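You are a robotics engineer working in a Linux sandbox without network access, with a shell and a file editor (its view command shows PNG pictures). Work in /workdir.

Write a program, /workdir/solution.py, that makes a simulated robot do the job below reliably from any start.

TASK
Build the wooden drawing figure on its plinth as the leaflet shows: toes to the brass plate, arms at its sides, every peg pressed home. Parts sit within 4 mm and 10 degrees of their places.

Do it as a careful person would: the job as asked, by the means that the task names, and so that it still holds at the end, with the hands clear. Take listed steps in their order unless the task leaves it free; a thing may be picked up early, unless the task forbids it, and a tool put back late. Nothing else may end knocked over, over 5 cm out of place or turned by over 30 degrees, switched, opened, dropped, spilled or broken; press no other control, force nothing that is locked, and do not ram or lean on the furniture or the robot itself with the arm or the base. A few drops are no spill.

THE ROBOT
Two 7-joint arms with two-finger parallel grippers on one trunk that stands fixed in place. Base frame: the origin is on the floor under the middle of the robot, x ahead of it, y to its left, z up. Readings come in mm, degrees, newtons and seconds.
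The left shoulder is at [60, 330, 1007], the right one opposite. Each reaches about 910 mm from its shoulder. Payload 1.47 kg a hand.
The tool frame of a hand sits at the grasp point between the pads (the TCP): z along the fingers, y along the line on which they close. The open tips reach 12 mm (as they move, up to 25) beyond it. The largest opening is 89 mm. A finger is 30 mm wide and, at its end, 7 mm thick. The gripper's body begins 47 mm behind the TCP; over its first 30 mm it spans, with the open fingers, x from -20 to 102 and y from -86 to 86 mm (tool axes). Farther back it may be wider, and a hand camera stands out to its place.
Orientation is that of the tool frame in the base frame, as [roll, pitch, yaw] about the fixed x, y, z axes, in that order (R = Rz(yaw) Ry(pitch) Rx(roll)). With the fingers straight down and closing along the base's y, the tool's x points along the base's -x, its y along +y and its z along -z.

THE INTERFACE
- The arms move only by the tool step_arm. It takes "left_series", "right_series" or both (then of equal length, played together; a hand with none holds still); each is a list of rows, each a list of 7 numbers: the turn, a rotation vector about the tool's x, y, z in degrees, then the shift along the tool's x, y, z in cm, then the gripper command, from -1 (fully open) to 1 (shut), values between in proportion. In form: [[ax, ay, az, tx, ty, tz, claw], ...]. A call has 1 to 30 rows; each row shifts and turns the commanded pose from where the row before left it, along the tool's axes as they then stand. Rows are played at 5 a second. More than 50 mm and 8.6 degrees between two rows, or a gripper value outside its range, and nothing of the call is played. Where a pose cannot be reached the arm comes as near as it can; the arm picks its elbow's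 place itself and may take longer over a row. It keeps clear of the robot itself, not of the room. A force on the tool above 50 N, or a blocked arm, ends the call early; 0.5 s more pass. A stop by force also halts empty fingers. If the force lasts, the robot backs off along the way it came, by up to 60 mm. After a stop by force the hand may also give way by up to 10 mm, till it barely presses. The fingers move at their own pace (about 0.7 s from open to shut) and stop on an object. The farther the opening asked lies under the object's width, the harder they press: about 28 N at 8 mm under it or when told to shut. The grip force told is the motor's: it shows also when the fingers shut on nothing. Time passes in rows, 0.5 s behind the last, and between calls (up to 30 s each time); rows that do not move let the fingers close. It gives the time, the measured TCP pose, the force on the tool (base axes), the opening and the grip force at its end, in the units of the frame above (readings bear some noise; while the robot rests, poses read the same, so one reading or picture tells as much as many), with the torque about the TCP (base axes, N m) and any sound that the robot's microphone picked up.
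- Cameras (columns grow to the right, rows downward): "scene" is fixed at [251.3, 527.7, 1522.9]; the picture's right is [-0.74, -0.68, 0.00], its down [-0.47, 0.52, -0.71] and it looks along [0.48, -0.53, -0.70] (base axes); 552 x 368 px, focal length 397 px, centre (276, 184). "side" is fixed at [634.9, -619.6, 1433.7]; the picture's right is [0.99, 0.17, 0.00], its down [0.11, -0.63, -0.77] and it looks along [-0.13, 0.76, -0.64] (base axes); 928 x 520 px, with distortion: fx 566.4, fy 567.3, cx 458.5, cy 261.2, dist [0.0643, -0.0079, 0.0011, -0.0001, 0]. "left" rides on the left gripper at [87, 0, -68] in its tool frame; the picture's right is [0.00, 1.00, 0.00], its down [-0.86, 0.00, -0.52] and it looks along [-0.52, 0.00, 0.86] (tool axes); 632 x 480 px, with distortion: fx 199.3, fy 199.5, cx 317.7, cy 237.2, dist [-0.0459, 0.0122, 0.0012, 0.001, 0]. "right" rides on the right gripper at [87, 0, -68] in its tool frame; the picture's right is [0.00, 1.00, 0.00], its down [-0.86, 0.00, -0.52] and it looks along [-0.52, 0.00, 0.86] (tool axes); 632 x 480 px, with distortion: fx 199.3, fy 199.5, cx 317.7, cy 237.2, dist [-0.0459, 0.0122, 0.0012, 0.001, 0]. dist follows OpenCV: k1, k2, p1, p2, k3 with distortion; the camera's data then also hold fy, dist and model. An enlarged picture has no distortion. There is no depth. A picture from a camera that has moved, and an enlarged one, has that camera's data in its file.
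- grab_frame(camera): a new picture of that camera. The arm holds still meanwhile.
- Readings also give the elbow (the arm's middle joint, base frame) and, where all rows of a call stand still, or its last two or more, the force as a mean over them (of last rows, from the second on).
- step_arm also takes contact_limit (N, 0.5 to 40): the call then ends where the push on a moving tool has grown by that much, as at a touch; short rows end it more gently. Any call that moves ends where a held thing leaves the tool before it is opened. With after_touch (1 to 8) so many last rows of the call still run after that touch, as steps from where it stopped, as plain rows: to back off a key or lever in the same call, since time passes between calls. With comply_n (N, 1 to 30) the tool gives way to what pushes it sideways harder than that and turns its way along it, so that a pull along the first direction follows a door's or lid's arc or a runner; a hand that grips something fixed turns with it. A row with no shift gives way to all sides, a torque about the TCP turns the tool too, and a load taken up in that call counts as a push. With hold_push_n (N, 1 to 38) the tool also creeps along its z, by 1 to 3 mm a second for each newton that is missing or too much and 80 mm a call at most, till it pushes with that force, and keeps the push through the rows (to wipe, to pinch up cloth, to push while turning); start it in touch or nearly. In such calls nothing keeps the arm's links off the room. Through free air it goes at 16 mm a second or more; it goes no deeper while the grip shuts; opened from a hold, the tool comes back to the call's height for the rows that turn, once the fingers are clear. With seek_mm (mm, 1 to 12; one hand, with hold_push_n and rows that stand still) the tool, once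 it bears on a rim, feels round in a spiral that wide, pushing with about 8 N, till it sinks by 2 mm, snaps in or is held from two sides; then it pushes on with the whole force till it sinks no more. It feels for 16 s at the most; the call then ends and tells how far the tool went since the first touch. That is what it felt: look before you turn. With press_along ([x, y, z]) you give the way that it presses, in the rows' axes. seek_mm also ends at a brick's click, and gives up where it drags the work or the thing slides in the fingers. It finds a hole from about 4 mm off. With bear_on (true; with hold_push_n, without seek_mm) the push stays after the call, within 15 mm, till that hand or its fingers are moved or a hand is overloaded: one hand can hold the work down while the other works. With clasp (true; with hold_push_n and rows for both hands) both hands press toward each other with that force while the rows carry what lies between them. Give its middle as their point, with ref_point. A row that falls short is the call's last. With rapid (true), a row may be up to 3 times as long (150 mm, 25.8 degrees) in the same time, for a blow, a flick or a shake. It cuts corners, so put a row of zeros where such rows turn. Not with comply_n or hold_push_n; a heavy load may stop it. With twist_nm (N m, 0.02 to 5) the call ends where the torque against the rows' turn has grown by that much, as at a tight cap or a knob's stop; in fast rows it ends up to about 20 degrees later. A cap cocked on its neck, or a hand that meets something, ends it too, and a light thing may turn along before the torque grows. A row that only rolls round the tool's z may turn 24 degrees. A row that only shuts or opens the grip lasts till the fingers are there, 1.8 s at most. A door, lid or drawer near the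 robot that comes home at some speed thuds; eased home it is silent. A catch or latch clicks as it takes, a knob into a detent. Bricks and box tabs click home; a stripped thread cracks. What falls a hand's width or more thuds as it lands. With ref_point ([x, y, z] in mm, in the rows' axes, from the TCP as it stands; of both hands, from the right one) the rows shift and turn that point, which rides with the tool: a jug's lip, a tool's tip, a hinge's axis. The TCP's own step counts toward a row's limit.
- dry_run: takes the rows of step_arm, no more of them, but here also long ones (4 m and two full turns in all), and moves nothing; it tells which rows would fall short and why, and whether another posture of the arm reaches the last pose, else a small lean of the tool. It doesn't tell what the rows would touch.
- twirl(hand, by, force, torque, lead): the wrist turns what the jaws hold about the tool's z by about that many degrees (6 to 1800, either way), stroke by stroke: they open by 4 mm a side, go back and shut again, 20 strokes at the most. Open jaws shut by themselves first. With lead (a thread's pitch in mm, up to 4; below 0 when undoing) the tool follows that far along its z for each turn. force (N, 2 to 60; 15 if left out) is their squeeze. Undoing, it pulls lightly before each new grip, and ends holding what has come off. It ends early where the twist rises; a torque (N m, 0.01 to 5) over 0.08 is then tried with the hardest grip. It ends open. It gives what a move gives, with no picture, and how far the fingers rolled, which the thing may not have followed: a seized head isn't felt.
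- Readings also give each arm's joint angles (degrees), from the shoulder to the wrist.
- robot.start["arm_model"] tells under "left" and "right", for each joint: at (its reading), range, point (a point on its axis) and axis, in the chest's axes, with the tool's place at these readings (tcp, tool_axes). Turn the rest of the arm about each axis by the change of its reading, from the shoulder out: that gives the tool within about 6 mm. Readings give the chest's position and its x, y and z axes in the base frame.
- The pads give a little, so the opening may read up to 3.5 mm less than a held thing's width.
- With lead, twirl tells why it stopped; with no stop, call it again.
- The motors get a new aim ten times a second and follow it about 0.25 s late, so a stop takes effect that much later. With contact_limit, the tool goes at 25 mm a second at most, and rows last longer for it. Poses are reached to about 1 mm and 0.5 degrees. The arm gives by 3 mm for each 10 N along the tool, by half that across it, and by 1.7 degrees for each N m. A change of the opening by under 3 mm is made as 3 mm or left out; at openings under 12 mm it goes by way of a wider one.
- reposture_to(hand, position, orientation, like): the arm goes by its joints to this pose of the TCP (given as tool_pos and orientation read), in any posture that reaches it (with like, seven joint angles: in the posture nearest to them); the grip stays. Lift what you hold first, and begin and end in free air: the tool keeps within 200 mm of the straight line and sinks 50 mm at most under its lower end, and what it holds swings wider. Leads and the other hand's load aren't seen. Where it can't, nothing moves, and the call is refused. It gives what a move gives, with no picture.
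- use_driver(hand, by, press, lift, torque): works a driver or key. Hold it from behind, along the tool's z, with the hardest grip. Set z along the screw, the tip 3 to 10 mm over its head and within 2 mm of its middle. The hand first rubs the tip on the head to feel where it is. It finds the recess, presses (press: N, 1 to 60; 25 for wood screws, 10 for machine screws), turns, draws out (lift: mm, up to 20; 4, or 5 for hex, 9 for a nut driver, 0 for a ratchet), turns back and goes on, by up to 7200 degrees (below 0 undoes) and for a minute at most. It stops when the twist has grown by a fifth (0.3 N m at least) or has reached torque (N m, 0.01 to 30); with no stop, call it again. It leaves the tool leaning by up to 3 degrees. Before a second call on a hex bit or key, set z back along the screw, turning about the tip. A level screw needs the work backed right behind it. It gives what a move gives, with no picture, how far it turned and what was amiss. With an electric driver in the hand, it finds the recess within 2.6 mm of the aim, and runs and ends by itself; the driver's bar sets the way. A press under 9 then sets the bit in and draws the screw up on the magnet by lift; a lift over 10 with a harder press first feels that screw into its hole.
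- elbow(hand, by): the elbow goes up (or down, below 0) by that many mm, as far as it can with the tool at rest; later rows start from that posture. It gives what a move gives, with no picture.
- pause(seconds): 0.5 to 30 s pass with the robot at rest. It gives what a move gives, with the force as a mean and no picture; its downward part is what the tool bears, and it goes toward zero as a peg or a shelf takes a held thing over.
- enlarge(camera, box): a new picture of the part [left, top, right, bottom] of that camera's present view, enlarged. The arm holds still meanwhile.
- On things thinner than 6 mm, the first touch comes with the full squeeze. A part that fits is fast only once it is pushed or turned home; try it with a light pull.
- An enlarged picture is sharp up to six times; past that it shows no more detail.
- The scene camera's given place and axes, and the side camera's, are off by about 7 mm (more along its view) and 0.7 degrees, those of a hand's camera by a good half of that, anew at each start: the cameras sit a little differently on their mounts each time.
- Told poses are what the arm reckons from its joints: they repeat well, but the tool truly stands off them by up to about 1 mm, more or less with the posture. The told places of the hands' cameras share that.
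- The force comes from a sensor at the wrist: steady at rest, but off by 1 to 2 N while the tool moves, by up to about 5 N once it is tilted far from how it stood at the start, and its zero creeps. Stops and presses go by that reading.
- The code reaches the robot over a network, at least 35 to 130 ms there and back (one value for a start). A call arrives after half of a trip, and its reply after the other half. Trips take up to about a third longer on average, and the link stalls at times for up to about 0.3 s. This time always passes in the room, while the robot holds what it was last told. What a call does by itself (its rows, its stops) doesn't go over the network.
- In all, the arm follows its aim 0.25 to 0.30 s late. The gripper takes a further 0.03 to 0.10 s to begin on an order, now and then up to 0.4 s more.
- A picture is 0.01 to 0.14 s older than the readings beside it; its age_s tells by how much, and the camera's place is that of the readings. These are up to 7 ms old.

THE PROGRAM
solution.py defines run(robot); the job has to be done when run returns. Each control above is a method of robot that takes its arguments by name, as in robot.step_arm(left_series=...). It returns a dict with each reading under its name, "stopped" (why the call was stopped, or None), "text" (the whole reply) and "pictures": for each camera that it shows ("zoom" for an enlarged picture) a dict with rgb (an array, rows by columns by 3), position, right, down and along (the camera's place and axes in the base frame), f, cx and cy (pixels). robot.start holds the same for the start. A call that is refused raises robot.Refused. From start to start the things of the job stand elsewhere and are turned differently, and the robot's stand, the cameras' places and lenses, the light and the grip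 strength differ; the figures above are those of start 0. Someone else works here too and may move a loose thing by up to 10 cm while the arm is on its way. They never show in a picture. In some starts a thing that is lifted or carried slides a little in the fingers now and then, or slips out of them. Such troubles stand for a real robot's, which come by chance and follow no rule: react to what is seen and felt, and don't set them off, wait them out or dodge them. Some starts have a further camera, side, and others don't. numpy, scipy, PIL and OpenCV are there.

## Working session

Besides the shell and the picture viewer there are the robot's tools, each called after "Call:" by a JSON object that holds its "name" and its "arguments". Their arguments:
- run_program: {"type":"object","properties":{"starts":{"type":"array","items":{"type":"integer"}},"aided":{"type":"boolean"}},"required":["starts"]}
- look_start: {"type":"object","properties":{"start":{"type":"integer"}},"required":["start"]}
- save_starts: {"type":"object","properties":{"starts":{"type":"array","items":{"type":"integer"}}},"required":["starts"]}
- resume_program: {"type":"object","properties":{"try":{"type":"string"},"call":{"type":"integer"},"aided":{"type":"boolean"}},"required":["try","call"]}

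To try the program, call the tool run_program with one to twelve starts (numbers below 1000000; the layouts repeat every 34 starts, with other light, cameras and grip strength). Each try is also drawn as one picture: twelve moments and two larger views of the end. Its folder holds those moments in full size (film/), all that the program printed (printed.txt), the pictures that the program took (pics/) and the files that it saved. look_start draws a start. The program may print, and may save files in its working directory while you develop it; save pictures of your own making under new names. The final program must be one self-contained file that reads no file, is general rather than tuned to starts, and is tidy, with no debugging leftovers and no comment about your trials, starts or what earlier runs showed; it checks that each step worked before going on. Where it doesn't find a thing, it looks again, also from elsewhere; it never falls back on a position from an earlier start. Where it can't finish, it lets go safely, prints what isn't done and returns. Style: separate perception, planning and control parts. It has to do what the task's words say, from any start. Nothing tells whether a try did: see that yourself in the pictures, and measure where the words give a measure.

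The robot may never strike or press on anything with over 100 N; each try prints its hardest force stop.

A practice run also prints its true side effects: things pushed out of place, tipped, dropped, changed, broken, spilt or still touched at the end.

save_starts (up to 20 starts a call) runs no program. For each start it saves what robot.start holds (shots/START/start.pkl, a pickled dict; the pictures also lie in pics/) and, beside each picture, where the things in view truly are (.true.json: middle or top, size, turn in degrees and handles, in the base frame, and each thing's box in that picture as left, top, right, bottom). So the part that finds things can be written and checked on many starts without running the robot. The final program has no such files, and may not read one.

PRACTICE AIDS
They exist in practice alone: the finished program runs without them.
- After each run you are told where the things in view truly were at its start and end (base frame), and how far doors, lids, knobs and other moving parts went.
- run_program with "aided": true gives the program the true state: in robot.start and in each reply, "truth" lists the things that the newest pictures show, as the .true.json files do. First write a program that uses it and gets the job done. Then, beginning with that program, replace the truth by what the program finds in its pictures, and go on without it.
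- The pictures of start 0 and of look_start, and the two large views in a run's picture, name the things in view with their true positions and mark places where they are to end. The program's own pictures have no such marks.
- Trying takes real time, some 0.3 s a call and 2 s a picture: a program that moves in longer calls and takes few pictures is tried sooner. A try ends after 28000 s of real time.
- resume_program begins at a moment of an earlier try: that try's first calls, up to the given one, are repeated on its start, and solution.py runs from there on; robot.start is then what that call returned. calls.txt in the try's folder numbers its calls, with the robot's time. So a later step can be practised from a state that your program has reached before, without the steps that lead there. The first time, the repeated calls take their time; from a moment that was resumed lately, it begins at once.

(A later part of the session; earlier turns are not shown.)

```bash
cd /workdir; cat src/70_grips.py; cat dev/dbg.py dev/lg.sh
```

```text
@dataclass(eq=False)
class Grip:
    """A way to hold a part."""
    tool: np.ndarray  # the tool's pose in the part's frame
    width: float
    cost: float = 0.0

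    def resembles(self, grip):
        return abs(self.width - grip.width) < 1 and apart(self.tool, grip.tool)[1] < 25


@dataclass(eq=False)
class Stance:
    """One hand with a grip on a part in a given pose."""
    side: str
    grip: Grip
    frame: np.ndarray  # the part's pose
    opening: float  # with which the fingers come and go
    cost: float

    @property
    def tool(self):
        return self.frame @ self.grip.tool


# Where the parts can be pinched: the middle between the pads, the line of closing, the width, a cost.
PINCHES = {
    FOOT: [((0, -2, 6), X, 17.5, 0), ((0, 0, 16.9), X, 16.1, 0.8), ((0, -16, 4.5), X, 18, 1), ((0, -19, 4.5), Z, 8.3, 0),
           ((0, -24, 4.5), Z, 8.3, 0.3), ((0, -10.9, 4.5), Y, 39, 2), ((0, 0, 16.9), Y, 16.1, 1.5)],
    SHIN: [((0, 0, 37), Y, 19.6, 0), ((0, 0, 57), Y, 19.1, 0.8), ((0, 0, 28), Z, 72, 2)],
    THIGH: [((0, 0, 39), Y, 26.2, 0), ((0, 0, 58), Y, 23.1, 1.2), ((0, 0, 29), Z, 74, 2)],
    PELVIS: [((0, 0, 9), Y, 35.2, 0), ((0, 0, 9), X, 55.4, 4), ((0, 0, 17), Z, 34, 2)],
    WAIST: [((0, 0, 10), Y, 28.1, 0), ((0, 0, 6), Z, 28, 2), ((0, 0, -4), Y, 6, 3)],
    CHEST: [((0, 0, 44), Y, 33.5, 0), ((0, 0, 44), X, 55.2, 5), ((0, 0, 27), Z, 54, 0)],
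    NECK: [((0, 0, 7), Y, 14.8, 0), ((0, 0, 3.5), Z, 23, 2), ((0, 0, -4), Y, 6, 2)],
    HEAD: [((0, 0, 21), Y, 28, 0), ((0, 0, 14.6), Z, 45.3, 4), ((0, 0, -4), Y, 6, 3)],
    ARM: [((20, 0, 1.2), Y, 19.6, 0), ((20, 0, -23.4), Y, 16.4, 1), ((20, 0, -23.4), X, 16.4, 3), ((20, 0, -76), Y, 14, 3),
          ((20, 0, -76), X, 14, 4)]}
OFFSETS = {0: 0, 5: 0.25, -5: 0.25, 10: 1.2, -10: 1.2}  # of a pinch from the middle of the pads, with costs
DEPTHS = {4: 2.2, 5.5: 1.1, 7.5: 0.4, 11: 0, 16: 0}  # of a pinch behind the fingertips, with costs


@functools.cache
def grips_of(shape):
    """The grips on a shape, in families of one orientation."""
    families = []
    for centre, axis, width, cost in PINCHES[shape]:
        signs = (1, -1) if shape.symmetry == 1 or axis is Z else (1,)
        angles = (0,) if axis is Z and not shape.symmetry else range(0, 360, 15)
        for sign, angle in itertools.product(signs, angles):
            along = turn(axis, angle) @ np.roll(axis, 1)
            rotation = np.stack([np.cross(sign * axis, along), sign * axis, along], 1)
            points = (shape.skin - centre) @ rotation
            wide = points[np.abs(points[:, 1]) > width / 2 + 0.8]
            families.append([
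                Grip(pose(rotation, centre + rotation @ (offset, 0, depth - fingertip(width))), width,
                     cost + OFFSETS[offset] + DEPTHS[depth])
                for offset, depth in itertools.product(OFFSETS, DEPTHS)
                if points[:, 2].min() > depth - 64 and not ((np.abs(wide[:, 0] - offset) < 17) & (wide[:, 2] < depth + 1)).any()])
    return [family for family in families if family]


def rough_grips(part):
    """Grips from above across the whole of a lying part, in any direction. They serve to move it into the open."""
    families = []
    for azimuth, tilt in itertools.product(range(0, 360, 6), (0, 20, -20)):
        rotation = part.pose[:3, :3].T @ turn(Z, azimuth) @ turn(Y, tilt) @ DOWN
        points = part.shape.skin @ rotation
        low, high = (points[sign * points[:, 1] > (sign * points[:, 1]).max() - 0.4].mean(0) for sign in (-1, 1))
        middle, width, skew = (low + high) / 2, np.ptp(points[:, 1]), angle_between(high - low, Y)
        if width < FULL_OPENING - 8 and skew < 35:
            families.append([Grip(pose(rotation, rotation @ (middle + (offset, 0, depth - fingertip(width)))), width,
                                  skew / 12 + (offset / 11) ** 2 + DEPTHS.get(depth, 3.5))
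                             for offset, depth in itertools.product(range(-14, 15, 2), (2.5, 4, 5.5, 7.5))
                             if abs(offset) + abs(high[0] - low[0]) / 2 < 15.5])
    return [family for family in families if family]


def top_of(shape):
    """The point of a part's top that lies over its peg."""
    entries, exits = np.array([hull.span(np.zeros(3), Z) for hull in shape.hulls]).T
    return exits[entries < exits].max() * Z


def pokes(point):
    """The ways to set the shut fingertips on a point from above, in families of one."""
    corners = np.c_[rectangle(13.5, 7), np.full(4, fingertip(0))]
    families = []
    for tilt, azimuth, roll in itertools.product((0, 15, 30, 45, 60), range(0, 360, 15), range(0, 360, 90)):
        rotation = turn(Z, azimuth) @ turn(Y, tilt) @ DOWN @ turn(Z, roll)
        heights = corners @ rotation[2]
        tip = corners[heights < heights.min() + 0.5].mean(0)
        families.append([Grip(pose(rotation, point - rotation @ tip), 0, tilt / 30)])
    return families


def spins(shape, count=24):
    """The turns about its axis after which a shape is the same; so many of them for a round one."""
    return [pose(turn(Z, angle)) for angle in np.arange(0, 360, 360 / (shape.symmetry or count))]


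def doorstep(shape, frame):
    """The shift from a part's seat to where its straight way there begins. A hanging arm comes from the side."""
    return (PEG + 16) * Z + (38 * frame[:3, 0] if shape is ARM and lean(frame) < 10 else 0)


class Site:
    """The room for a hand at one part. The hand comes from straight above and leaves that way."""

    TAKING, LEAVING = {16: 0, 7: 0.8}, {5: 0}  # by how much the fingers may be opened beyond the part, with costs
    MARGINS = {3.5: 0, 1.5: 1}  # kept beside the hand, with costs

    def __init__(self, shape, frame, others):
        self.shape, self.frame = shape, frame
        self.bare, self.full = Relief(others), Relief(others + [Thing(shape, frame)])
        self.spaces = {side: Space(side, self.full) for side in SIDES}

    def frames(self):
        """The part's like poses; among those of a round part is one with its y level."""
        frame = self.frame
        if not self.shape.symmetry and lean(frame) > 5:
            frame = frame @ pose(turn(Z, np.degrees(np.arctan2(frame[2, 1], frame[2, 0]))))
        return [frame @ spin for spin in spins(self.shape)]

    def _crowding(self, relief, opening, rotation, origins, leeway):
        """A cost for each place of the tool, by how near the hand comes to anything."""
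        points = Gripper.at(opening).points @ rotation.T
        points = points[relief.headroom(points + origins.mean(0), 22) < 18]
        costs = np.full(len(origins), np.inf)
        for margin, cost in self.MARGINS.items():
            room = relief.headroom(origins[:, None] + points, max(margin - leeway, 0)).min(1, initial=np.inf) + leeway
            costs = np.minimum(costs, cost + np.interp(room, (0.8, 3), (1.2, 0), left=np.inf))
        return costs

    def stances(self, families, gaps, sides=SIDES, exact=False, leeway=0.0):
        """For each hand and each grip that has room and can be reached, the best stance; if exact, at no like pose."""
        best = {}
        for frame, family in itertools.product([self.frame] if exact else self.frames(), families):
            rotation, width = frame[:3, :3] @ family[0].tool[:3, :3], family[0].width
            origins = place(frame, [grip.tool[:3, 3] for grip in family])
            if rotation[2, 2] > 0.3 or (Gripper.at(width).coarse @ rotation[2]).min() + origins[:, 2].max() < TABLE - leeway:
                continue
            shut = self._crowding(self.bare, width, rotation, origins, leeway)
            if np.isinf(shut).all():
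                continue
            openings = np.minimum(width + np.array(list(gaps)), FULL_OPENING)
            opened = np.array([cost + self._crowding(self.full, opening, rotation, origins, leeway)
                               for opening, cost in zip(openings, gaps.values())])
            costs = np.maximum(shut, opened.min(0))
            for side in sides if np.isfinite(costs).any() else ():
                effort = 0.5 * self.spaces[side].effort(pose(rotation, origins[np.argmin(costs)]))
                for grip, cost, opening in zip(family, costs + effort, openings[opened.argmin(0)]):
                    if cost < (best[side, grip].cost if (side, grip) in best else np.inf):
                        best[side, grip] = Stance(side, grip, frame, opening, cost)
        return best

    def workable(self, stance):
        """Whether the arm can go down to a stance and up again, with the part."""
        load = place(inverse(stance.grip.tool), self.shape.skin[::12])
        space = Space(stance.side, self.bare, None, stance.opening, load)
        outside = shifted(stance.tool, doorstep(self.shape, self.frame))
        if self.shape is ARM and self.bare.headroom(place(outside, Gripper.at(stance.opening).points), 7).min() < 0:
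            return False
        return all(space.posture(tool, None, rise)[0] is not None
                   for tool, rise in ((stance.tool, 45), (outside, space.rise_needed(outside))))


@dataclass
class Handover:
    """A part changes hands in the air."""
    giver: str
    frame: np.ndarray  # the part's pose
    grip: Grip  # the taker's
    joints: dict  # for each side, its posture there
    cost: float

    GAP = 12  # by how much the fingers are opened beyond the part
    RUN_UP = 110  # the straight way along their fingers on which the hands come and go
    DIRECTIONS = np.array([Z, -Z] + [bearing(a, e) for a in range(0, 360, 15) for e in range(-75, 76, 15)], np.float32)

    @classmethod
    @functools.cache
    def _sweeps(cls, width):
        """The corners of the room that each finger and the rest of a hand take as they open and draw back."""
        grippers, sweeps = [Gripper.at(width), Gripper.at(width + cls.GAP)], []
        for numbers in ((0, 2), (1, 3), range(4, len(grippers[0].hulls))):
            corners = np.concatenate([gripper.hulls[n].corners for gripper in grippers for n in numbers])
            sweeps.append(Hull(np.concatenate([corners, corners - cls.RUN_UP * Z])).corners)
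        return sweeps

    @classmethod
    def extents(cls, grip, sign):
        """How far those three reach out in each of the directions, or against them."""
        return np.array([(np.float32(sign * place(grip.tool, corners)) @ cls.DIRECTIONS.T).max(0)
                         for corners in cls._sweeps(grip.width)])

    @classmethod
    def gaps(cls, giving, takers):
        """For the extents of several takers, how thick a slab fits between each and the giver."""
        gaps, left = np.full(len(takers), np.inf), np.arange(len(takers))
        for own, piece in itertools.product(cls.extents(giving, 1), range(3)):
            gaps[left] = np.minimum(gaps[left], -(takers[left, piece] + own).min(1))
            left = left[gaps[left] > 0]
        return gaps


class Planner:
    """The way of a part to its seat: which hand takes it how, and whether it changes hands."""

    HANDOVER, CLEARING = 4.0, 11.0  # the costs of a change of hands, and of laying a part elsewhere first

    def __init__(self, scene, step):
        self.scene, self.shape = scene, step.shape
        self.goal = Site(step.shape, scene.target(step), scene.things())
        self.placings = self.goal.stances(grips_of(step.shape), Site.LEAVING)
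        for stance in self.placings.values():
            stance.cost += self._pressing(stance)
        self._takers = {}

    @staticmethod
    def _pressing(stance):
        """Pegs are best pressed along the fingers."""
        return 0.8 * (angle_between(stance.tool[:3, 2], -Z) / 90) ** 2

    def _takings(self, giver, giving):
        """The grips with which the other hand can take the part over and place it, and their costs."""
        if giver not in self._takers:
            placings = [stance for (side, _), stance in self.placings.items() if side != giver]
            grips = [Grip(spin @ stance.grip.tool, stance.grip.width, stance.grip.cost + stance.cost + self.HANDOVER)
                     for stance in placings for spin in spins(self.shape, 12)]
            extents = np.array([Handover.extents(grip, -1) for grip in grips]).reshape(-1, 3, len(Handover.DIRECTIONS))
            self._takers[giver] = grips, extents, np.array([grip.cost for grip in grips])
        grips, extents, costs = self._takers[giver]
        return grips, costs + np.interp(Handover.gaps(giving, extents), (2, 4, 8), (2, 0.6, 0), left=np.inf)

    def _meeting(self, giver, giving, taking):
        """The best place and orientation for both hands to hold the part at once."""
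        tools = {giver: giving.tool, other(giver): taking.tool}
        left, right = (tools[side][:3, 2] for side in SIDES)
        across = unit(right - left)
        ahead = unit(left + right + 1e-3 * tools["left"][:3, 0])
        ahead = unit(ahead - across * (ahead @ across))
        axes = np.array([ahead, across, np.cross(ahead, across)])
        spaces = {side: Space(side, self.goal.bare, None, 50, place(inverse(tools[side]), self.shape.skin[::12])) for side in SIDES}
        front = self.scene.front()
        options = []
        for x, y, z in itertools.product((50, 110), range(-240, 241, 60), (870, 930, 1000, 1080, 1140)):
            options += [((z - 870) / 90 + abs(y) / 200 + abs(yaw) / 100, (front + x, y, z), yaw) for yaw in (0, -30, 30)]
        best = None
        for cost, spot, yaw in sorted(options):
            if best is not None and cost + 2.5 > best.cost:
                break
            for pitch in range(0, 360 if left @ right < -0.7 else 121, 30):
                rotation = turn(Z, yaw) @ turn(Y, pitch) @ axes
                frame = pose(rotation, spot - rotation @ self.shape.middle)
                joints, effort = self._both_arms(spaces, {side: frame @ tools[side] for side in SIDES})
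                if joints is not None and (best is None or cost + effort < best.cost):
                    best = Handover(giver, frame, taking, joints, cost + effort)
        return best

    @staticmethod
    def _both_arms(spaces, tools):
        """Postures for the two hands at one part, from which each can draw back; and their cost."""
        backs = {side: tools[side] @ pose(None, -Handover.RUN_UP * Z) for side in SIDES}
        if any(spaces[side].rise_needed(tool) for side in SIDES for tool in (tools[side], backs[side])):
            return None, np.inf
        if any(np.isinf(spaces[side].effort(tools[side])) for side in SIDES):
            return None, np.inf
        joints, efforts = zip(*(spaces[side].posture(tools[side]) for side in SIDES))
        if any(posture is None for posture in joints):
            return None, np.inf
        between = gaps(LINKAGES["left"].balls(joints[0]), Linkage.RADII, LINKAGES["right"].balls(joints[1]), Linkage.RADII)
        between[11:, 11:] = np.inf
        drawn = (LINKAGES[side].follow(posture, backs[side]) for side, posture in zip(SIDES, joints))
        if between.min() < 15 or not all(back is not None and spaces[side].arm_clear(back) for side, back in zip(SIDES, drawn)):
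< truncated lines 278-296 >
...led cost more."""
        sites = {part: Site(part.shape, part.pose, self.scene.things([part])) for part in parts}

        def options(families_of, **more):
            found = [(stance.cost + stance.grip.cost + 2.5 * sum(stance.grip.resembles(grip) for grip in failures), part, stance)
                     for part, site in sites.items() for stance in site.stances(families_of(part), Site.TAKING, **more).values()]
            return sorted(found, key=lambda option: option[0])

        best, lowest = (None, None, False), self.CLEARING + 12
        proper = options(lambda part: grips_of(part.shape))
        direct = [(cost + self.placings[stance.side, stance.grip].cost, part, stance) for cost, part, stance in proper
                  if (stance.side, stance.grip) in self.placings]
        for cost, part, stance in sorted(direct, key=lambda option: option[0]):
            if cost < lowest and sites[part].workable(stance) and self.goal.workable(self.placings[stance.side, stance.grip]):
                best, lowest = (part, stance, False), cost
        indirect = [(cost + self._takings(stance.side, stance.grip)[1].min(initial=np.inf), part, stance)
                    for cost, part, stance in proper[:150] if cost + self.HANDOVER + 1 < lowest]
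        for cost, part, stance in sorted(indirect, key=lambda option: option[0])[:6]:
            if cost < lowest and sites[part].workable(stance) and self.handover(stance.side, stance.grip):
                best, lowest = (part, stance, False), cost
        hemmed = [part for part in parts if part.base is None and not in_the_open(sites[part].bare, part.middle)]
        if lowest > self.CLEARING and (hemmed or best[0] is None):
            sites = {part: sites[part] for part in hemmed or parts}
            for cost, part, stance in options(rough_grips, exact=True):
                if cost + self.CLEARING < lowest and sites[part].workable(stance):
                    best, lowest = (part, stance, True), cost + self.CLEARING
        self.note = lowest, bool(direct) and best[1] is not None and (best[1].side, best[1].grip) in self.placings
        return best

    def placing(self, side, grip):
        """The stance in which a hand can set the part on its seat with the grip that it really has."""
        for leeway in (0.5, 1.5):
            for stance in self.goal.stances([[grip]], Site.LEAVING, [side], leeway=leeway).values():
                return stance
        return None


def corrected(tool, change):
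    """A tool pose that follows a part's change of place and heading, but hardly one of height and none of tilt."""
    pinch = place(tool, 18 * Z)
    shift = np.clip(place(change, pinch) - pinch, (-10, -10, -0.7), (10, 10, 0.7))
    rotation = from_rotvec(to_rotvec(change[:3, :3]) * Z) @ tool[:3, :3]
    return pose(rotation, pinch + shift - 18 * rotation[:, 2])


def in_the_open(relief, point, margin=55):
    return relief.headroom(np.r_[point[:2], TABLE + 1], margin) > 0


def laying(scene, side, grip, shape, near):
    """A tool pose that lays a held part on a free spot, as flat as may be and with its top toward the robot."""
    relief, hold = Relief(scene.things()), inverse(grip.tool)
    part, hand = place(hold, shape.skin), Gripper.at(grip.width).points

    def lowest(rotation):
        return min((part @ rotation[2]).min(), (hand @ rotation[2]).min() - 1.5)

    tilt = min(range(-45, 46, 5), key=lambda t: (place(hold, shape.middle) @ (turn(Y, t) @ DOWN)[2]
                                                - lowest(turn(Y, t) @ DOWN) + abs(t) / 40))
    space, middles = Space(side, relief, None, grip.width + 10, part[::12]), [board.middle for board in scene.boards]
    xs = scene.front() + np.arange(30, 121, 30)
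    ys = np.arange(min(middle[1] for middle in middles) - 240, max(middle[1] for middle in middles) + 241, 20)
    spots = sorted((np.array([x, y, 0]) for x in xs for y in ys if in_the_open(relief, np.array([x, y]), 70)),
                   key=lambda spot: np.linalg.norm(spot[:2] - near[:2]) + 0.5 * abs(spot[0] - xs[1]) + 0.5 * abs(spot[1]))
    best, least = None, np.inf
    for (rank, spot), yaw in itertools.product(enumerate(spots[:12]), range(0, 360, 20)):
        rotation = turn(Z, yaw) @ turn(Y, tilt) @ DOWN
        middle = rotation @ place(hold, shape.middle)
        tool = pose(rotation, spot - middle * [1, 1, 0] + (TABLE - lowest(rotation)) * Z)
        cost = 0.1 * rank + 1.5 * (1 + (rotation @ hold[:3, 2])[0]) + 0.5 * space.effort(tool)
        if (cost < least and relief.headroom(place(tool, Gripper.at(grip.width + 10).points), 8).min() > 0
                and space.posture(tool, None, space.rise_needed(tool))[0] is not None):
            best, least = tool, cost
    return best


def camera_pose(eye, target, up, lift=18.0):
    """The tool pose that puts its camera at an eye, with a target so many degrees over the picture's middle."""
    sight = unit(target - eye)
    right = unit(np.cross(sight, up))
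    local = np.cos(np.radians(lift)) * EYE_AXES[2] - np.sin(np.radians(lift)) * EYE_AXES[1]
    rotation = np.stack([right, sight, np.cross(right, sight)], 1) @ np.stack([Y, local, np.cross(Y, local)])
    return pose(rotation, eye - rotation @ EYE)


def viewpoint(space, now, probes, covers, elevations, other_eyes=()):
    """A posture from which the camera sees most of some points, and across the lines of sight of other eyes."""
    target, options = probes.mean(0), []
    for azimuth, elevation in itertools.product(range(0, 360, 20), elevations):
        direction = bearing(azimuth, elevation)
        cost = 8 * hidden(probes, target + 250 * direction, covers, -0.5).mean()
        cost += 5 * max((abs(direction @ unit(eye - target)) for eye in other_eyes), default=0) ** 2
        options += [(cost + distance / 90, direction, distance) for distance in (170, 220, 290, 380)]
    best, lowest = None, np.inf
    for cost, direction, distance in sorted(options, key=lambda option: option[0]):
        if cost + 1 > lowest:
            break
        for roll in range(0, 360, 60):
            tool = camera_pose(target + distance * direction, target, turn(direction, roll) @ Z)
            if space.within_reach(tool) and not space.rise_needed(tool):
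                joints, effort = space.posture(tool, now)
                if cost + 0.3 * effort < lowest:
                    best, lowest = joints, cost + 0.3 * effort
    return best


# ---------------- debugging (not part of the final program)
import pickle,time,traceback,os
np.set_printoptions(precision=1,suppress=True,linewidth=200)
_LOG=open('log.txt','w');_T0=time.time();_J=[None];_N=[0];_VIEWS=[];_LASTV=[None]
def L(*a):
    _LOG.write('%4.0f '%(_J[0].rig.link.readings.get('time',0) if _J[0] else 0)+' '.join(('%.2f'%x if isinstance(x,float) else str(x)) for x in a)+'\n');_LOG.flush()
_print=print
def print(*a):
    L('>>',*a)
    if 'pressed home' not in a[0]: _print(*a)
def _overlay(v,things,others,tag):
    im=v.rgb.copy()
    for t in things:
        try: tr=Trace(t,v,list(things)+list(others),250)
        except Exception: continue
        if len(tr)==0: continue
        for p,q in zip(v.project(place(t.pose,tr.points)),tr.matches(.6)): cv2.circle(im,(int(p[0]*16),int(p[1]*16)),14,(0,255,0) if q>.5 else (255,0,80),-1,cv2.LINE_AA,4)
    cv2.putText(im,'%d %s'%(v.n,tag),(5,25),0,.8,(0,255,255),2);os.makedirs('ov',exist_ok=True);cv2.imwrite('ov/%03d.jpg'%v.n,im[...,::-1])
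_vi=View.__init__
def _vinit(s,picture,mount,grippers):
    _vi(s,picture,mount,grippers);s.rgb=picture['rgb'];s.n=_N[0];_N[0]+=1;_LASTV[0]=s
    d=dict(picture);d['rgb']=cv2.imencode('.jpg',d['rgb'],[1,97])[1];J=_J[0]
    d.update(n=s.n,cam=[k for k,m in J.rig.mounts.items() if m is mount][0],tools={k:h.tool for k,h in J.hands.items()},openings={k:h.opening for k,h in J.hands.items()},truth=J.rig.link.readings.get('truth'));_VIEWS.append(d)
View.__init__=_vinit
def _dump(sc): return None if sc is None else dict(things=[(t.shape.name,t.pose.copy(),t.base is not None) for t in sc.things()],figure=list(sc.figure))
_EV=[]
def _wrap(owner,name,after=None,before=None):
    f=getattr(owner,name) if not isinstance(owner,dict) else owner[name]
    def g(*a,**k):
        pre=before(*a,**k) if before else None;t=time.process_time();r=f(*a,**k)
        if after:
            try: after(r,pre,time.process_time()-t,*a,**k)
            except Exception: L('dbg',traceback.format_exc())
        return r
    if isinstance(owner,dict): owner[name]=g
    else: setattr(owner,name,g)
G=globals()
def _d(a,b):
    return (b[:3,3]-a[:3,3]).round(1),np.degrees(to_rotvec(b[:3,:3]@a[:3,:3].T)).round(1)
_wrap(G,'recheck',lambda r,p,t,part,views,o:(L('recheck',part.shape.name,r,*_d(p,part.pose),'v',views[0].n),len(views)<3 and _overlay(views[0],[part],o,'recheck %.2f'%r)),lambda part,*a:part.pose.copy())
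def _a_held(r,p,t,part,tool,views,o,lm=()):
    L('held',part.shape.name,r,*_d(inverse(tool)@p,inverse(tool)@part.pose),'v',[v.n for v in views],'cpu %.0f'%t);_EV.append(('held',part.shape.name,p,part.pose.copy(),tool,[v.n for v in views],_dump(_J[0].scene)))
    for v in views: _overlay(v,[part],o,'held %.2f'%r)
_wrap(G,'fit_held',_a_held,lambda part,*a:part.pose.copy())
def _a_fig(r,p,t,sc,views,carried=()):
    top=list(sc.figure.values())[-2:];o=sc.things()+list(carried)
    L('figure',_d(p,top[-1].pose)[0],*['%.2f'%agreement(x,views,o,.6) for x in top+list(carried)],'dev',_d(sc.plinth.pose@top[-1].seat if top[-1].seat is not None else p,top[-1].pose)[0],'v',[v.n for v in views],'eyes',[(round(float(np.degrees(np.arctan2(d[1],d[0])))),round(90-float(angle_between(d,Z)))) for d in [v.eye-place(top[-1].pose,top[-1].shape.height*Z) for v in views]])
    for v in views: _overlay(v,list(sc.figure.values())+list(carried),sc.things(list(sc.figure.values())),'figure')
_wrap(G,'fit_figure',_a_fig,lambda sc,*a:list(sc.figure.values())[-1].pose.copy())
def _a_pick(r,p,t,P,parts,f):
    part,s,mv=r
    if part is None: return L('plan NONE')
    L('PLAN',part.shape.name,'lean %.0f'%lean(part.pose),part.middle.round(),s.side,'MOVE' if mv else 'direct' if P.note[1] else 'HANDOVER','cost',float(P.note[0]),'w',float(s.grip.width),'open',float(s.opening),'tilt %.0f'%angle_between(s.tool[:3,2],-Z),'cpu %.0f'%t)
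_wrap(Planner,'pick',_a_pick,lambda P,*a:_EV.append(('plan',P.shape.name,_dump(P.scene))))
_wrap(Planner,'placing',lambda r,p,t,*a:L('placing',r and (r.side,round(float(r.cost),1),r.tool[:3,2].round(1))))
def _a_match(r,p,t,shape,centre,views,known,*a,**k):
    if len(views)<4 and r[1] is not None:
        L('  match',shape.name,r[0],centre.round(),r[1].middle.round(),'lean %.0f'%lean(r[1].pose),[v.n for v in views])
        if r[0]>getattr(views[0],'best',0):
            views[0].best=r[0]
            for v in views: _overlay(v,[r[1]],known,'%s %.2f'%(shape.name,r[0]))
_wrap(G,'match_near',_a_match)
_wrap(Job,'survey',lambda r,p,t,J:(L('surveyed cpu %.0f missing'%t,[s.name for s in J.scene.missing()],'plinth',J.scene.plinth.pose[:2,3],'%.1f'%heading(J.scene.plinth.pose),'leaflet',J.scene.leaflet.pose[:2,3].round(),'%.0f'%heading(J.scene.leaflet.pose)),_EV.append(('survey',p,_N[0],_dump(J.scene)))),lambda J:_N[0])
_wrap(Hand,'creep',lambda r,p,t,h,T,*a:L('creep',h.side,(h.tool-T)[:3,3],'F',h.force-p,'STOP' if r else ''),lambda h,*a:h.force)
_wrap(Hand,'grip',lambda r,p,t,h,o:o==0 and L('shut',h.side,h.opening))
_wrap(Job,'hand_over',lambda r,p,t,*a:L('handed',r.side),lambda J,g,m:L('HANDOVER',m.frame[:3,3].round(),'w',float(m.grip.width),'gap',float(Handover.gaps(g.hold,Handover.extents(m.grip,-1)[None])[0])))
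_wrap(Job,'lay_down',None,lambda J,h:L('LAY'))
def _a_check(r,p,t,J,step):
    part=J.scene.figure[step.name];L('check',step.name,'dz %.1f'%r,'v',_N[0]-1,'%.2f'%agreement(part,[_LASTV[0]],J.scene.things(),.6),'cam',_LASTV[0].correction[:3,3]);_overlay(_LASTV[0],list(J.scene.figure.values()),J.scene.things(),'check')
_wrap(Job,'check',_a_check)
_SEAT=[None]
_wrap(Job,'_hover',lambda r,*a:_SEAT.__setitem__(0,r[:3,3]))
def _state(J,step):
    name='state_%04d.pkl'%J.rig.link.readings['time'];pickle.dump(dict(scene=_dump(J.scene),pressed=J.pressed,mounts={k:m.correction for k,m in J.rig.mounts.items()},lenses=J.rig.lenses),open(name,'wb'));L('STATE',name,'%.1f'%J.rig.link.readings['time'],step.name)
_wrap(Job,'advance',None,_state)
_hp=Hand.press
def _press(h,at,unloaded,limit,deepest):
    g=h.glide;tr=[];z0=h.tool[:3,3]
    def gl(*a,**k):
        n=h.link.snaps;r=g(*a,**k);f=h.force-unloaded;tr.append('%.1f:%.0f%s%s'%(h.tool[2,3]-deepest,f[2],'(%.0f,%.0f)'%(f[0],f[1]) if np.hypot(*f[:2])>1.5 and limit<15 else '','*'*(h.link.snaps-n)));tr_l.append(np.hypot(*f[:2]));return r
    tr_l=[];h.glide=gl
    try: r=_hp(h,at,unloaded,limit,deepest)
    finally: del h.glide
    L('press',r,*tr,'lat %.1f'%max(tr_l),'off',(h.tool[:3,3]-(_SEAT[0] if limit<30 else z0))[:2]);return r
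Hand.press=_press
_lc=Link.call
def _call(s,name,**k):
    try: r=_lc(s,name,**k)
    except Exception as e:
        H=_J[0].hands;L('   REFUSED',name,e,k.get('hand'),np.array(k.get('like',0)),H['left'].joints,H['right'].joints,'gap %.0f'%gaps(LINKAGES['left'].balls(H['left'].joints),Linkage.RADII,LINKAGES['right'].balls(H['right'].joints),Linkage.RADII).min());raise
    if name=='reposture_to' and np.abs(_J[0].hands[k['hand']].joints-k['like']).max()>12: L('   posture off',_J[0].hands[k['hand']].joints-k['like'])
    x=[l for l in r['text'].splitlines() if l.startswith('heard')]
    if x or (r.get('stopped') and 'contact_limit' not in k): L('   !',name,*x,r.get('stopped') or '')
    return r
Link.call=_call
def run(robot):
    S=G.get('RESUME') and pickle.load(open('/workdir/runs/'+RESUME,'rb'))
    if S: robot.start['pictures']=S['lenses']
    J=_J[0]=Job(robot)
    if S:
        BY={s.name:s for s in [x.shape for x in STEPS]+[*BASES,LEAFLET]};sd=S['scene'];T=[Thing(BY[n],p.copy()) for n,p,_ in sd['things']];k=len(sd['figure']);sc=Scene(T[0],T[k:k+2],T[-1])
        for name,t in zip(sd['figure'][1:],T[1:k]): t.base=T[0];t.seat=[s for s in STEPS if s.name==name][0].seat;sc.figure[name]=t
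        sc.loose=T[k+2:-1]
        for t,(_,_,seated) in zip(sc.loose,sd['things'][k+2:-1]):
            if seated: t.base=min(sc.boards,key=lambda b:np.linalg.norm(b.middle-t.middle));t.seat=inverse(t.base.pose)@t.pose
        J.scene,J.pressed,J.lost,J.surveys=sc,set(S['pressed']),False,1
        for s in SIDES: J.rig.mounts[s].correction=S['mounts'][s]
    try: J.run()
    except Exception: print(traceback.format_exc())
    finally:
        pickle.dump(dict(views=_VIEWS,events=_EV,mounts={k:m.correction for k,m in J.rig.mounts.items()}),open('dump.pkl','wb'));L('real %.0f cpu %.0f'%(time.time()-_T0,time.process_time()))
#!/bin/bash
cut -c1-${2:-150} /workdir/runs/$1*/log.txt | grep -v " held \|placing\|creep.*\] $\|recheck\|shut\|snap $\|pressed home\|STATE\| figure \|  match\|posture off\| press .*\* \| check .* dz -\?0" | uniq -f1
```

```bash
cd /workdir; sed -n 276,298p src/70_grips.py; cat dev/load.py dev/data.py dev/ed.py dev/ov.py; ls runs | tail -20; ls dev
```

```text
        drawn = (LINKAGES[side].follow(posture, backs[side]) for side, posture in zip(SIDES, joints))
        if between.min() < 15 or not all(back is not None and spaces[side].arm_clear(back) for side, back in zip(SIDES, drawn)):
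            return None, np.inf
        return dict(zip(SIDES, joints)), 0.5 * sum(efforts)

    def handover(self, giver, giving, tries=4):
        """The best change of hands from a grip, with the cost of all that follows."""
        grips, costs = self._takings(giver, giving)
        tried = []
        for n in np.argsort(costs)[:np.isfinite(costs).sum()]:
            if len(tried) < tries and all(apart(grips[n].tool, tool)[1] > 25 for tool in tried):
                tried.append(grips[n].tool)
                meeting = self._meeting(giver, giving, grips[n])
                if meeting is not None:
                    return meeting
        return None

    def pick(self, parts, failures):
        """The cheapest way to take up one of several like parts: the part, a stance, and whether it is only to be moved.

        Grips that resemble those that have failed cost more."""
        sites = {part: Site(part.shape, part.pose, self.scene.things([part])) for part in parts}

import glob,sys,pickle,time
sys.path.insert(0,'/workdir/dev')
for _f in sorted(glob.glob('/workdir/src/*.py')): exec(compile(open(_f).read(),_f,'exec'))
from mont import mont
np.set_printoptions(precision=2,suppress=True,linewidth=200)
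exec(open('/workdir/dev/data.py').read())
import os
def dataset():
    return sorted(glob.glob('/workdir/runs/022_start*/survey.pkl'))+sorted(glob.glob('/workdir/runs/02[3-9]_start*/survey.pkl'))
def load(path):
    d=pickle.load(open(path,'rb'));mounts={s:Mount() for s in SIDES};views=[];truth={}
    for x in d:
        x=dict(x);x['rgb']=cv2.imdecode(x['rgb'],1)
        v=View(x,mounts[x['cam']],[Thing(Gripper.at(x['openings'][s]),x['tools'][s]) for s in SIDES]);v.rgb=x['rgb'];v.tag=x.get('tag');v.side=x['cam'];v.raw=x
        views.append(v)
        for t in [t for t in x['truth'] or [] if t['name'] in SHAPES]: truth[(t['name'],tuple(t['centre']))]=t
    return views,mounts,list(truth.values())
SHAPES={'wooden foot':FOOT,'wooden shin':SHIN,'wooden thigh':THIGH,'wooden pelvis':PELVIS,'waist ball':WAIST,'wooden chest piece':CHEST,'wooden neck':NECK,'wooden head':HEAD,'wooden arm':ARM,'figure plinth':PLINTH,'leg board':LEG_BOARD,'trunk board':TRUNK_BOARD,'figure leaflet':LEAFLET}
def from_truth(t):
    sh=SHAPES[t['name']];R=turn(Z,t['yaw']);return Thing(sh,pose(R,np.array(t['centre'])-R@sh.middle))
def overlay(v,things,others=(),k=1,tol=0.5,crop=None,count=300):
    im=cv2.resize(v.rgb,None,fx=k,fy=k,interpolation=cv2.INTER_CUBIC)
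    for t in things:
        tr=Trace(t,v,list(things)+list(others),count)
        if len(tr)==0: continue
        px=(v.project(place(t.pose,tr.points))+.5)*k-.5;m=tr.matches(tol)
        for p,q in zip(px,m): cv2.circle(im,(int(p[0]*16),int(p[1]*16)),12,(0,255,0) if q>.5 else (255,0,80),-1,cv2.LINE_AA,4)
    if crop is not None:
        c=(v.project(crop[0])+.5)*k;r=int(crop[1]*v.scale(crop[0])*k)
        im=cv2.getRectSubPix(im,(2*r,2*r),(float(int(c[0]))-.5,float(int(c[1]))-.5))
    return im
LOG=[]
def finger_pairs(views): return [(Thing(finger_plates(v.raw['openings'][v.side]),v.grippers[SIDES.index(v.side)].pose),v) for v in views if v.tag=='fingers']
BY={s.name:s for s in SHAPES.values()}
def rundump(pat):
    d=pickle.load(open(sorted(glob.glob('/workdir/runs/%s*/dump.pkl'%pat))[-1],'rb'));mounts={s:Mount(d['mounts'][s].copy()) for s in SIDES}
    def view(n):
        x=dict(d['views'][n]);x['rgb']=cv2.imdecode(x['rgb'],1)
        v=View(x,mounts[x['cam']],[Thing(Gripper.at(x['openings'][s]),x['tools'][s]) for s in SIDES]);v.rgb=x['rgb'];v.side=x['cam'];v.raw=x;v.n=n;return v
    return d,mounts,view
def undump(sd):
    T=[Thing(BY[n],p.copy()) for n,p,_ in sd['things']];k=len(sd['figure'])
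    sc=Scene(T[0],T[k:k+2],T[-1])
    for name,t in zip(sd['figure'][1:],T[1:k]):
        t.base=T[0];t.seat=[s for s in STEPS if s.name==name][0].seat;sc.figure[name]=t
    sc.loose=T[k+2:-1]
    for t,(_,_,seated) in zip(sc.loose,sd['things'][k+2:-1]):
        if seated: t.base=min(sc.boards,key=lambda b:np.linalg.norm(b.middle-t.middle));t.seat=inverse(t.base.pose)@t.pose
    return sc
def corr(T): return np.r_[T[:3,3],np.degrees(to_rotvec(T[:3,:3]))]
def sub(f,a,b,n=1):
    f='/workdir/'+f;s=open(f).read();assert s.count(a)>=1,(f,a);open(f,'w').write(s.replace(a,b) if n==0 else s.replace(a,b,n))
def between(f,a,b,new):
    f='/workdir/'+f;s=open(f).read();i=s.index(a);j=s.index(b,i) if b else len(s);open(f,'w').write(s[:i]+new+s[j:])
HEAD,SHAPES,KIT,ROBOT,VIEW,FIT,SEARCH,SCENE,SPACE,GRIPS,HAND,RIG,JOB=['src/'+x+'.py' for x in '00_head 10_shapes 20_kit 30_robot 40_view 42_fit 44_search 46_scene 60_space 70_grips 80_hand 85_rig 90_job'.split()]
DBG='dev/dbg.py'
import sys,glob,cv2,numpy as np
sys.path.insert(0,'/workdir/dev')
from mont import mont
d=sorted(glob.glob('/workdir/runs/%s*'%sys.argv[1]))[-1];ims=[]
for n in sys.argv[2:]:
    im=cv2.imread('%s/ov/%03d.jpg'%(d,int(n)))
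    if im is not None: ims.append(im[...,::-1])
mont(ims,min(3,len(ims)) if len(ims)!=4 else 2,'/tmp/o.png',None if len(ims)<5 else 520)
022_start39
022_start40
022_start41
022_start42
022_start43
023_start14
024_start14
025_start14
026_start14
027_start14
028_start14
029_start14
030_start14
031_start15
031_start21
031_start26
031_start3
032_start14
033_start14
034_start14
base.py
c1.py
c2.py
c3.py
c5.py
c6.py
c7.py
c8.py
c9.py
calib.py
ctl0.py
data.py
dbg.py
e1.py
e10.py
e11.py
e2.py
e3.py
e4.py
e5.py
e6.py
e7.py
e8.py
e9.py
ed.py
fitc.py
g1.py
kin.py
kin0.py
lg.sh
lib.py
load.py
ly.py
lying.pkl
mk.sh
mont.py
ov.py
p1.py
p2.py
p3.py
r1.py
r2.py
rect.py
scenes.pkl
summ.py
t1.py
t2.py
t3.py
t4.py
t5.py
t6.py
truth.py
x1.py
x2.py
x3.py
x4.py
x5.py
x6.py
x7.py
```

```bash
cd /workdir; dev/lg.sh 031_start26 170 | head -150
```

```text
 158 surveyed cpu 32 missing ['shin'] plinth [704.8 -63.7] -97.1 leaflet [885. 207.] -90
 158 PLAN foot lean 0 [606. 170. 764.] left direct cost 3.11 w 16.10 open 32.10 tilt 15 cpu 1
 221 PLAN foot lean 93 [567. 121. 747.] left MOVE cost 15.13 w 39.46 open 55.46 tilt 0 cpu 1
 239 LAY
 347 surveyed cpu 19 missing [] plinth [704.9 -63.8] -97.0 leaflet [872. 129.] -95
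 347 PLAN foot lean 91 [632. 287. 748.] left HANDOVER cost 13.63 w 8.30 open 24.30 tilt 5 cpu 1
 362 >> foot: it can't be placed from this grip
 362 LAY
 378 PLAN foot lean 91 [632. 306. 747.] left HANDOVER cost 13.79 w 8.30 open 24.30 tilt 4 cpu 0
 391 HANDOVER [619.   7. 860.] w 16.10 gap 7.92
 409 handed right
 447 creep right [0.3 0.2 6. ] F [-0.2 -0.1  0. ] STOP
 450 press False 3.4:3 -1.7:0(2,1) -2.2:1 lat 2.5 off [-0.6 -0.2]
 459 PLAN shin lean 0 [721.  89. 785.] left direct cost 2.04 w 19.60 open 35.60 tilt 30 cpu 3
 519 PLAN shin lean 88 [716. 233. 745.] left MOVE cost 15.30 w 72.35 open 88.35 tilt 0 cpu 1
 536 LAY
 634 surveyed cpu 11 missing ['thigh', 'shin'] plinth [704.8 -63.8] -97.0 leaflet [863. 132.] -91
 634 >> shin: it was not found
 710 surveyed cpu 14 missing ['thigh', 'shin'] plinth [705.  -63.9] -97.1 leaflet [865. 130.] -91
 710 >> shin: it was not found
 794 surveyed cpu 13 missing [] plinth [704.9 -64. ] -97.1 leaflet [607. 582.] -90
 794 PLAN shin lean 84 [695. 290. 748.] left direct cost 4.65 w 19.10 open 35.10 tilt 39 cpu 1
 821    REFUSED reposture_to it found no way there; nothing moved left [ 37.8  39.4   2.8  78.7 -54.4  41.5 -96.9] [ 15.5   4.7 -12.  124.5  -2.2  11.8   4.3] [ -7.1 -53.
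 856 PLAN thigh lean 0 [666.  89. 786.] left direct cost 1.83 w 26.20 open 42.20 tilt 30 cpu 2
 907 PLAN thigh lean 85 [773. 151. 750.] left HANDOVER cost 12.98 w 74.00 open 88.80 tilt 16 cpu 2
 922 creep left [1.8 0.4 9. ] F [ 0.1  0.  -0.2] STOP
 922 >> thigh: the fingers met something on their way down
 933 PLAN thigh lean 85 [773. 151. 750.] left HANDOVER cost 13.11 w 74.00 open 88.80 tilt 30 cpu 2
 949 HANDOVER [633.   8. 844.] w 26.20 gap 8.79
 975 handed right
1005 PLAN pelvis lean 0 [ 650. -212.  770.] right direct cost 4.62 w 35.20 open 51.20 tilt 30 cpu 0
1070 press False 2.4:0 2.0:1 2.0:5 2.0:9 2.0:12 1.9:15 1.9:18 1.9:21 -2.9:20 -3.0:1 lat 1.1 off [-0.6 -0.2]
1100    ! step_arm stopped in row 2 (right hand): the arm was blocked (hand on something outside); the commanded pose is now the measured one
1102 press False 4.0:1 4.0:3 3.9:7 3.9:10 3.9:14 3.8:18 3.8:21 3.8:25 3.7:29 3.8:32 4.0:3 4.1:3 lat 0.9 off [-0.2 -0.5]
1103 >> pelvis: it did not go home
1127    ! step_arm stopped in row 2 (right hand): the arm was blocked (hand on something outside); the commanded pose is now the measured one
1129 press False 4.2:1 4.2:2 4.1:6 4.0:10 3.9:14 3.9:17 3.9:21 3.8:25 3.8:28 4.0:32 4.2:2 4.3:2 lat 0.8 off [0.4 0.2]
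1130 >> pelvis: it did not go home
1154    ! step_arm stopped in row 2 (right hand): the arm was blocked (hand on something outside); the commanded pose is now the measured one
1157 press False 3.9:1 3.8:6 3.8:9 3.7:13 3.7:16 3.7:21 4.1:24 4.1:27 4.1:30 4.1:32 4.0:2 4.0:3 lat 1.1 off [ 0.6 -0.4]
1158 >> pelvis: it did not go home
1182    ! step_arm stopped in row 2 (right hand): the arm was blocked (hand on something outside); the commanded pose is now the measured one
1184 press False 4.5:1 4.4:2 4.4:6 4.2:10 4.2:14 4.1:17 4.1:21 4.1:25 4.1:28 4.1:32 4.4:2 4.5:2 lat 0.7 off [ 0.7 -0.4]
1185 >> pelvis: it did not go home
1211 press True 4.1:0 4.0:2 4.0:6 4.0:9 3.9:13 3.9:17 3.8:21 3.8:25 3.9:28 3.8:31 3.8:35 4.1:1 lat 0.5 off [-0.3 -0.3]
1212 PLAN waist ball lean 55 [564. -76. 751.] right direct cost 3.19 w 28.10 open 44.10 tilt 25 cpu 1
1274 PLAN chest lean 99 [ 699. -350.  765.] right HANDOVER cost 11.32 w 54.00 open 70.00 tilt 12 cpu 2
1283 >> chest: it is not where it was seen
1303 PLAN chest lean 81 [ 705. -355.  757.] right MOVE cost 13.30 w 57.62 open 73.62 tilt 0 cpu 1
1325 LAY
1332 creep right [-0.3  1.   1.2] F [ 0.  -0.2  0.5] STOP
1346 PLAN chest lean 82 [ 663. -414.  754.] right direct cost 8.51 w 55.20 open 71.20 tilt 12 cpu 1
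1404 PLAN neck lean 1 [ 593. -254.  761.] right direct cost 5.91 w 14.80 open 30.80 tilt 14 cpu 1
1453 PLAN arm lean 0 [ 716. -222.  841.] right direct cost 3.37 w 19.60 open 35.60 tilt 45 cpu 1
1529 PLAN arm lean 1 [ 718. -281.  841.] right direct cost 2.55 w 19.60 open 35.60 tilt 45 cpu 1
1565 >> arm: the left arm found no free way
1570 LAY
1570    REFUSED reposture_to it found no way there; nothing moved right [-10.9  35.3   8.   79.9   3.8  40.9  62. ] [ -72.   -78.7   93.1  103.7  173.4    6.4 -152.6] [  
1580 >> arm: the left arm found no free way
1592 >> while parking: the left arm found no free way
1592 >> Not done: left arm, head.
1592 real 1065 cpu 238
```

```bash
cd /workdir; dev/lg.sh 031_start15 200 | head -120; grep -n "posture off" runs/031_start*/log.txt runs/02[6-9]*/log.txt | cut -c1-150
```

```text
 118 surveyed cpu 22 missing ['thigh', 'foot'] plinth [678.6  12.9] 0.9 leaflet [854. 117.] -87
 118 PLAN foot lean 0 [606. 141. 764.] left direct cost 3.50 w 16.10 open 32.10 tilt 15 cpu 1
 157 creep left [ 0.  -0.2  5.6] F [ 0.4 -0.1 -0.2] STOP
 160 press False 1.3:-0 -0.7:-0 -0.5:-1 lat 0.5 off [ 0.1 -0.2]
 264 surveyed cpu 17 missing ['thigh'] plinth [678.4  13.2] 0.9 leaflet [ 871. -100.] -93
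 264 PLAN foot lean 96 [562. 237. 749.] left MOVE cost 13.17 w 39.37 open 55.37 tilt 0 cpu 2
 280 LAY
 402 surveyed cpu 21 missing ['thigh', 'foot'] plinth [678.6  13.2] 1.0 leaflet [866. 326.] -85
 402 >> foot: it was not found
 500 surveyed cpu 17 missing ['thigh', 'foot'] plinth [678.5  13.2] 1.1 leaflet [882. 117.] -87
 500 >> foot: it was not found
 626 surveyed cpu 26 missing ['thigh', 'foot'] plinth [678.5  12.9] 1.0 leaflet [865. 372.] -85
 626 >> foot: it was not found
 714 surveyed cpu 16 missing ['thigh', 'foot'] plinth [678.5  13.1] 1.0 leaflet [853. 119.] -89
 714 >> foot: it was not found
 829 surveyed cpu 22 missing ['thigh', 'foot'] plinth [678.4  13.1] 1.0 leaflet [868. 371.] -86
 829 >> foot: it was not found
 922 surveyed cpu 15 missing ['thigh', 'foot'] plinth [678.6  13.2] 0.8 leaflet [864. 116.] -94
 922 >> foot: it was not found
 928 >> Not done: right foot, left shin, right shin, left thigh, right thigh, pelvis, waist ball, chest, neck, left arm, right arm, head.
 928 real 588 cpu 172
runs/031_start21/log.txt:28: 214    posture off [-17.6   0.2  17.4  -0.1   0.5  -0.4  -0.3]
runs/031_start21/log.txt:194: 991    posture off [  74.7   59.8 -106.5   -2.8  -12.2   -8.    93.5]
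runs/031_start26/log.txt:255:1250    posture off [-32.3  36.4  48.6   6.6  20.7  16.5 -64.6]
runs/031_start26/log.txt:285:1389    posture off [ -40.6   47.4   62.2  -10.6 -115.2   60.4   69.4]
runs/031_start26/log.txt:342:1560    posture off [-116.6 -114.4   87.    -8.7  129.3   68.8  -69.8]
runs/031_start3/log.txt:50: 284    posture off [-25.1   0.1  24.7   0.    0.4   0.8  -0.2]
runs/031_start3/log.txt:114: 744    posture off [-36.4   3.9  14.2  -0.9  25.6   4.  -22.4]
runs/031_start3/log.txt:129: 881    posture off [-13.    0.4  13.5  -0.1  -1.    0.9   0.6]
runs/031_start3/log.txt:202:1198    posture off [-42.9  42.2  75.4  -9.8 -90.5  44.2  55.1]
runs/031_start3/log.txt:224:1332    posture off [-22.1  -0.1  22.1   0.2   1.    0.1  -1.2]
runs/027_start14/log.txt:9: 312    posture off [-20.    0.   20.2  -0.2   1.5   0.2  -1.5]
runs/029_start14/log.txt:74: 618    posture off [  4.4 -43.  -15.6   3.8  32.5  34.5  18.4]
```

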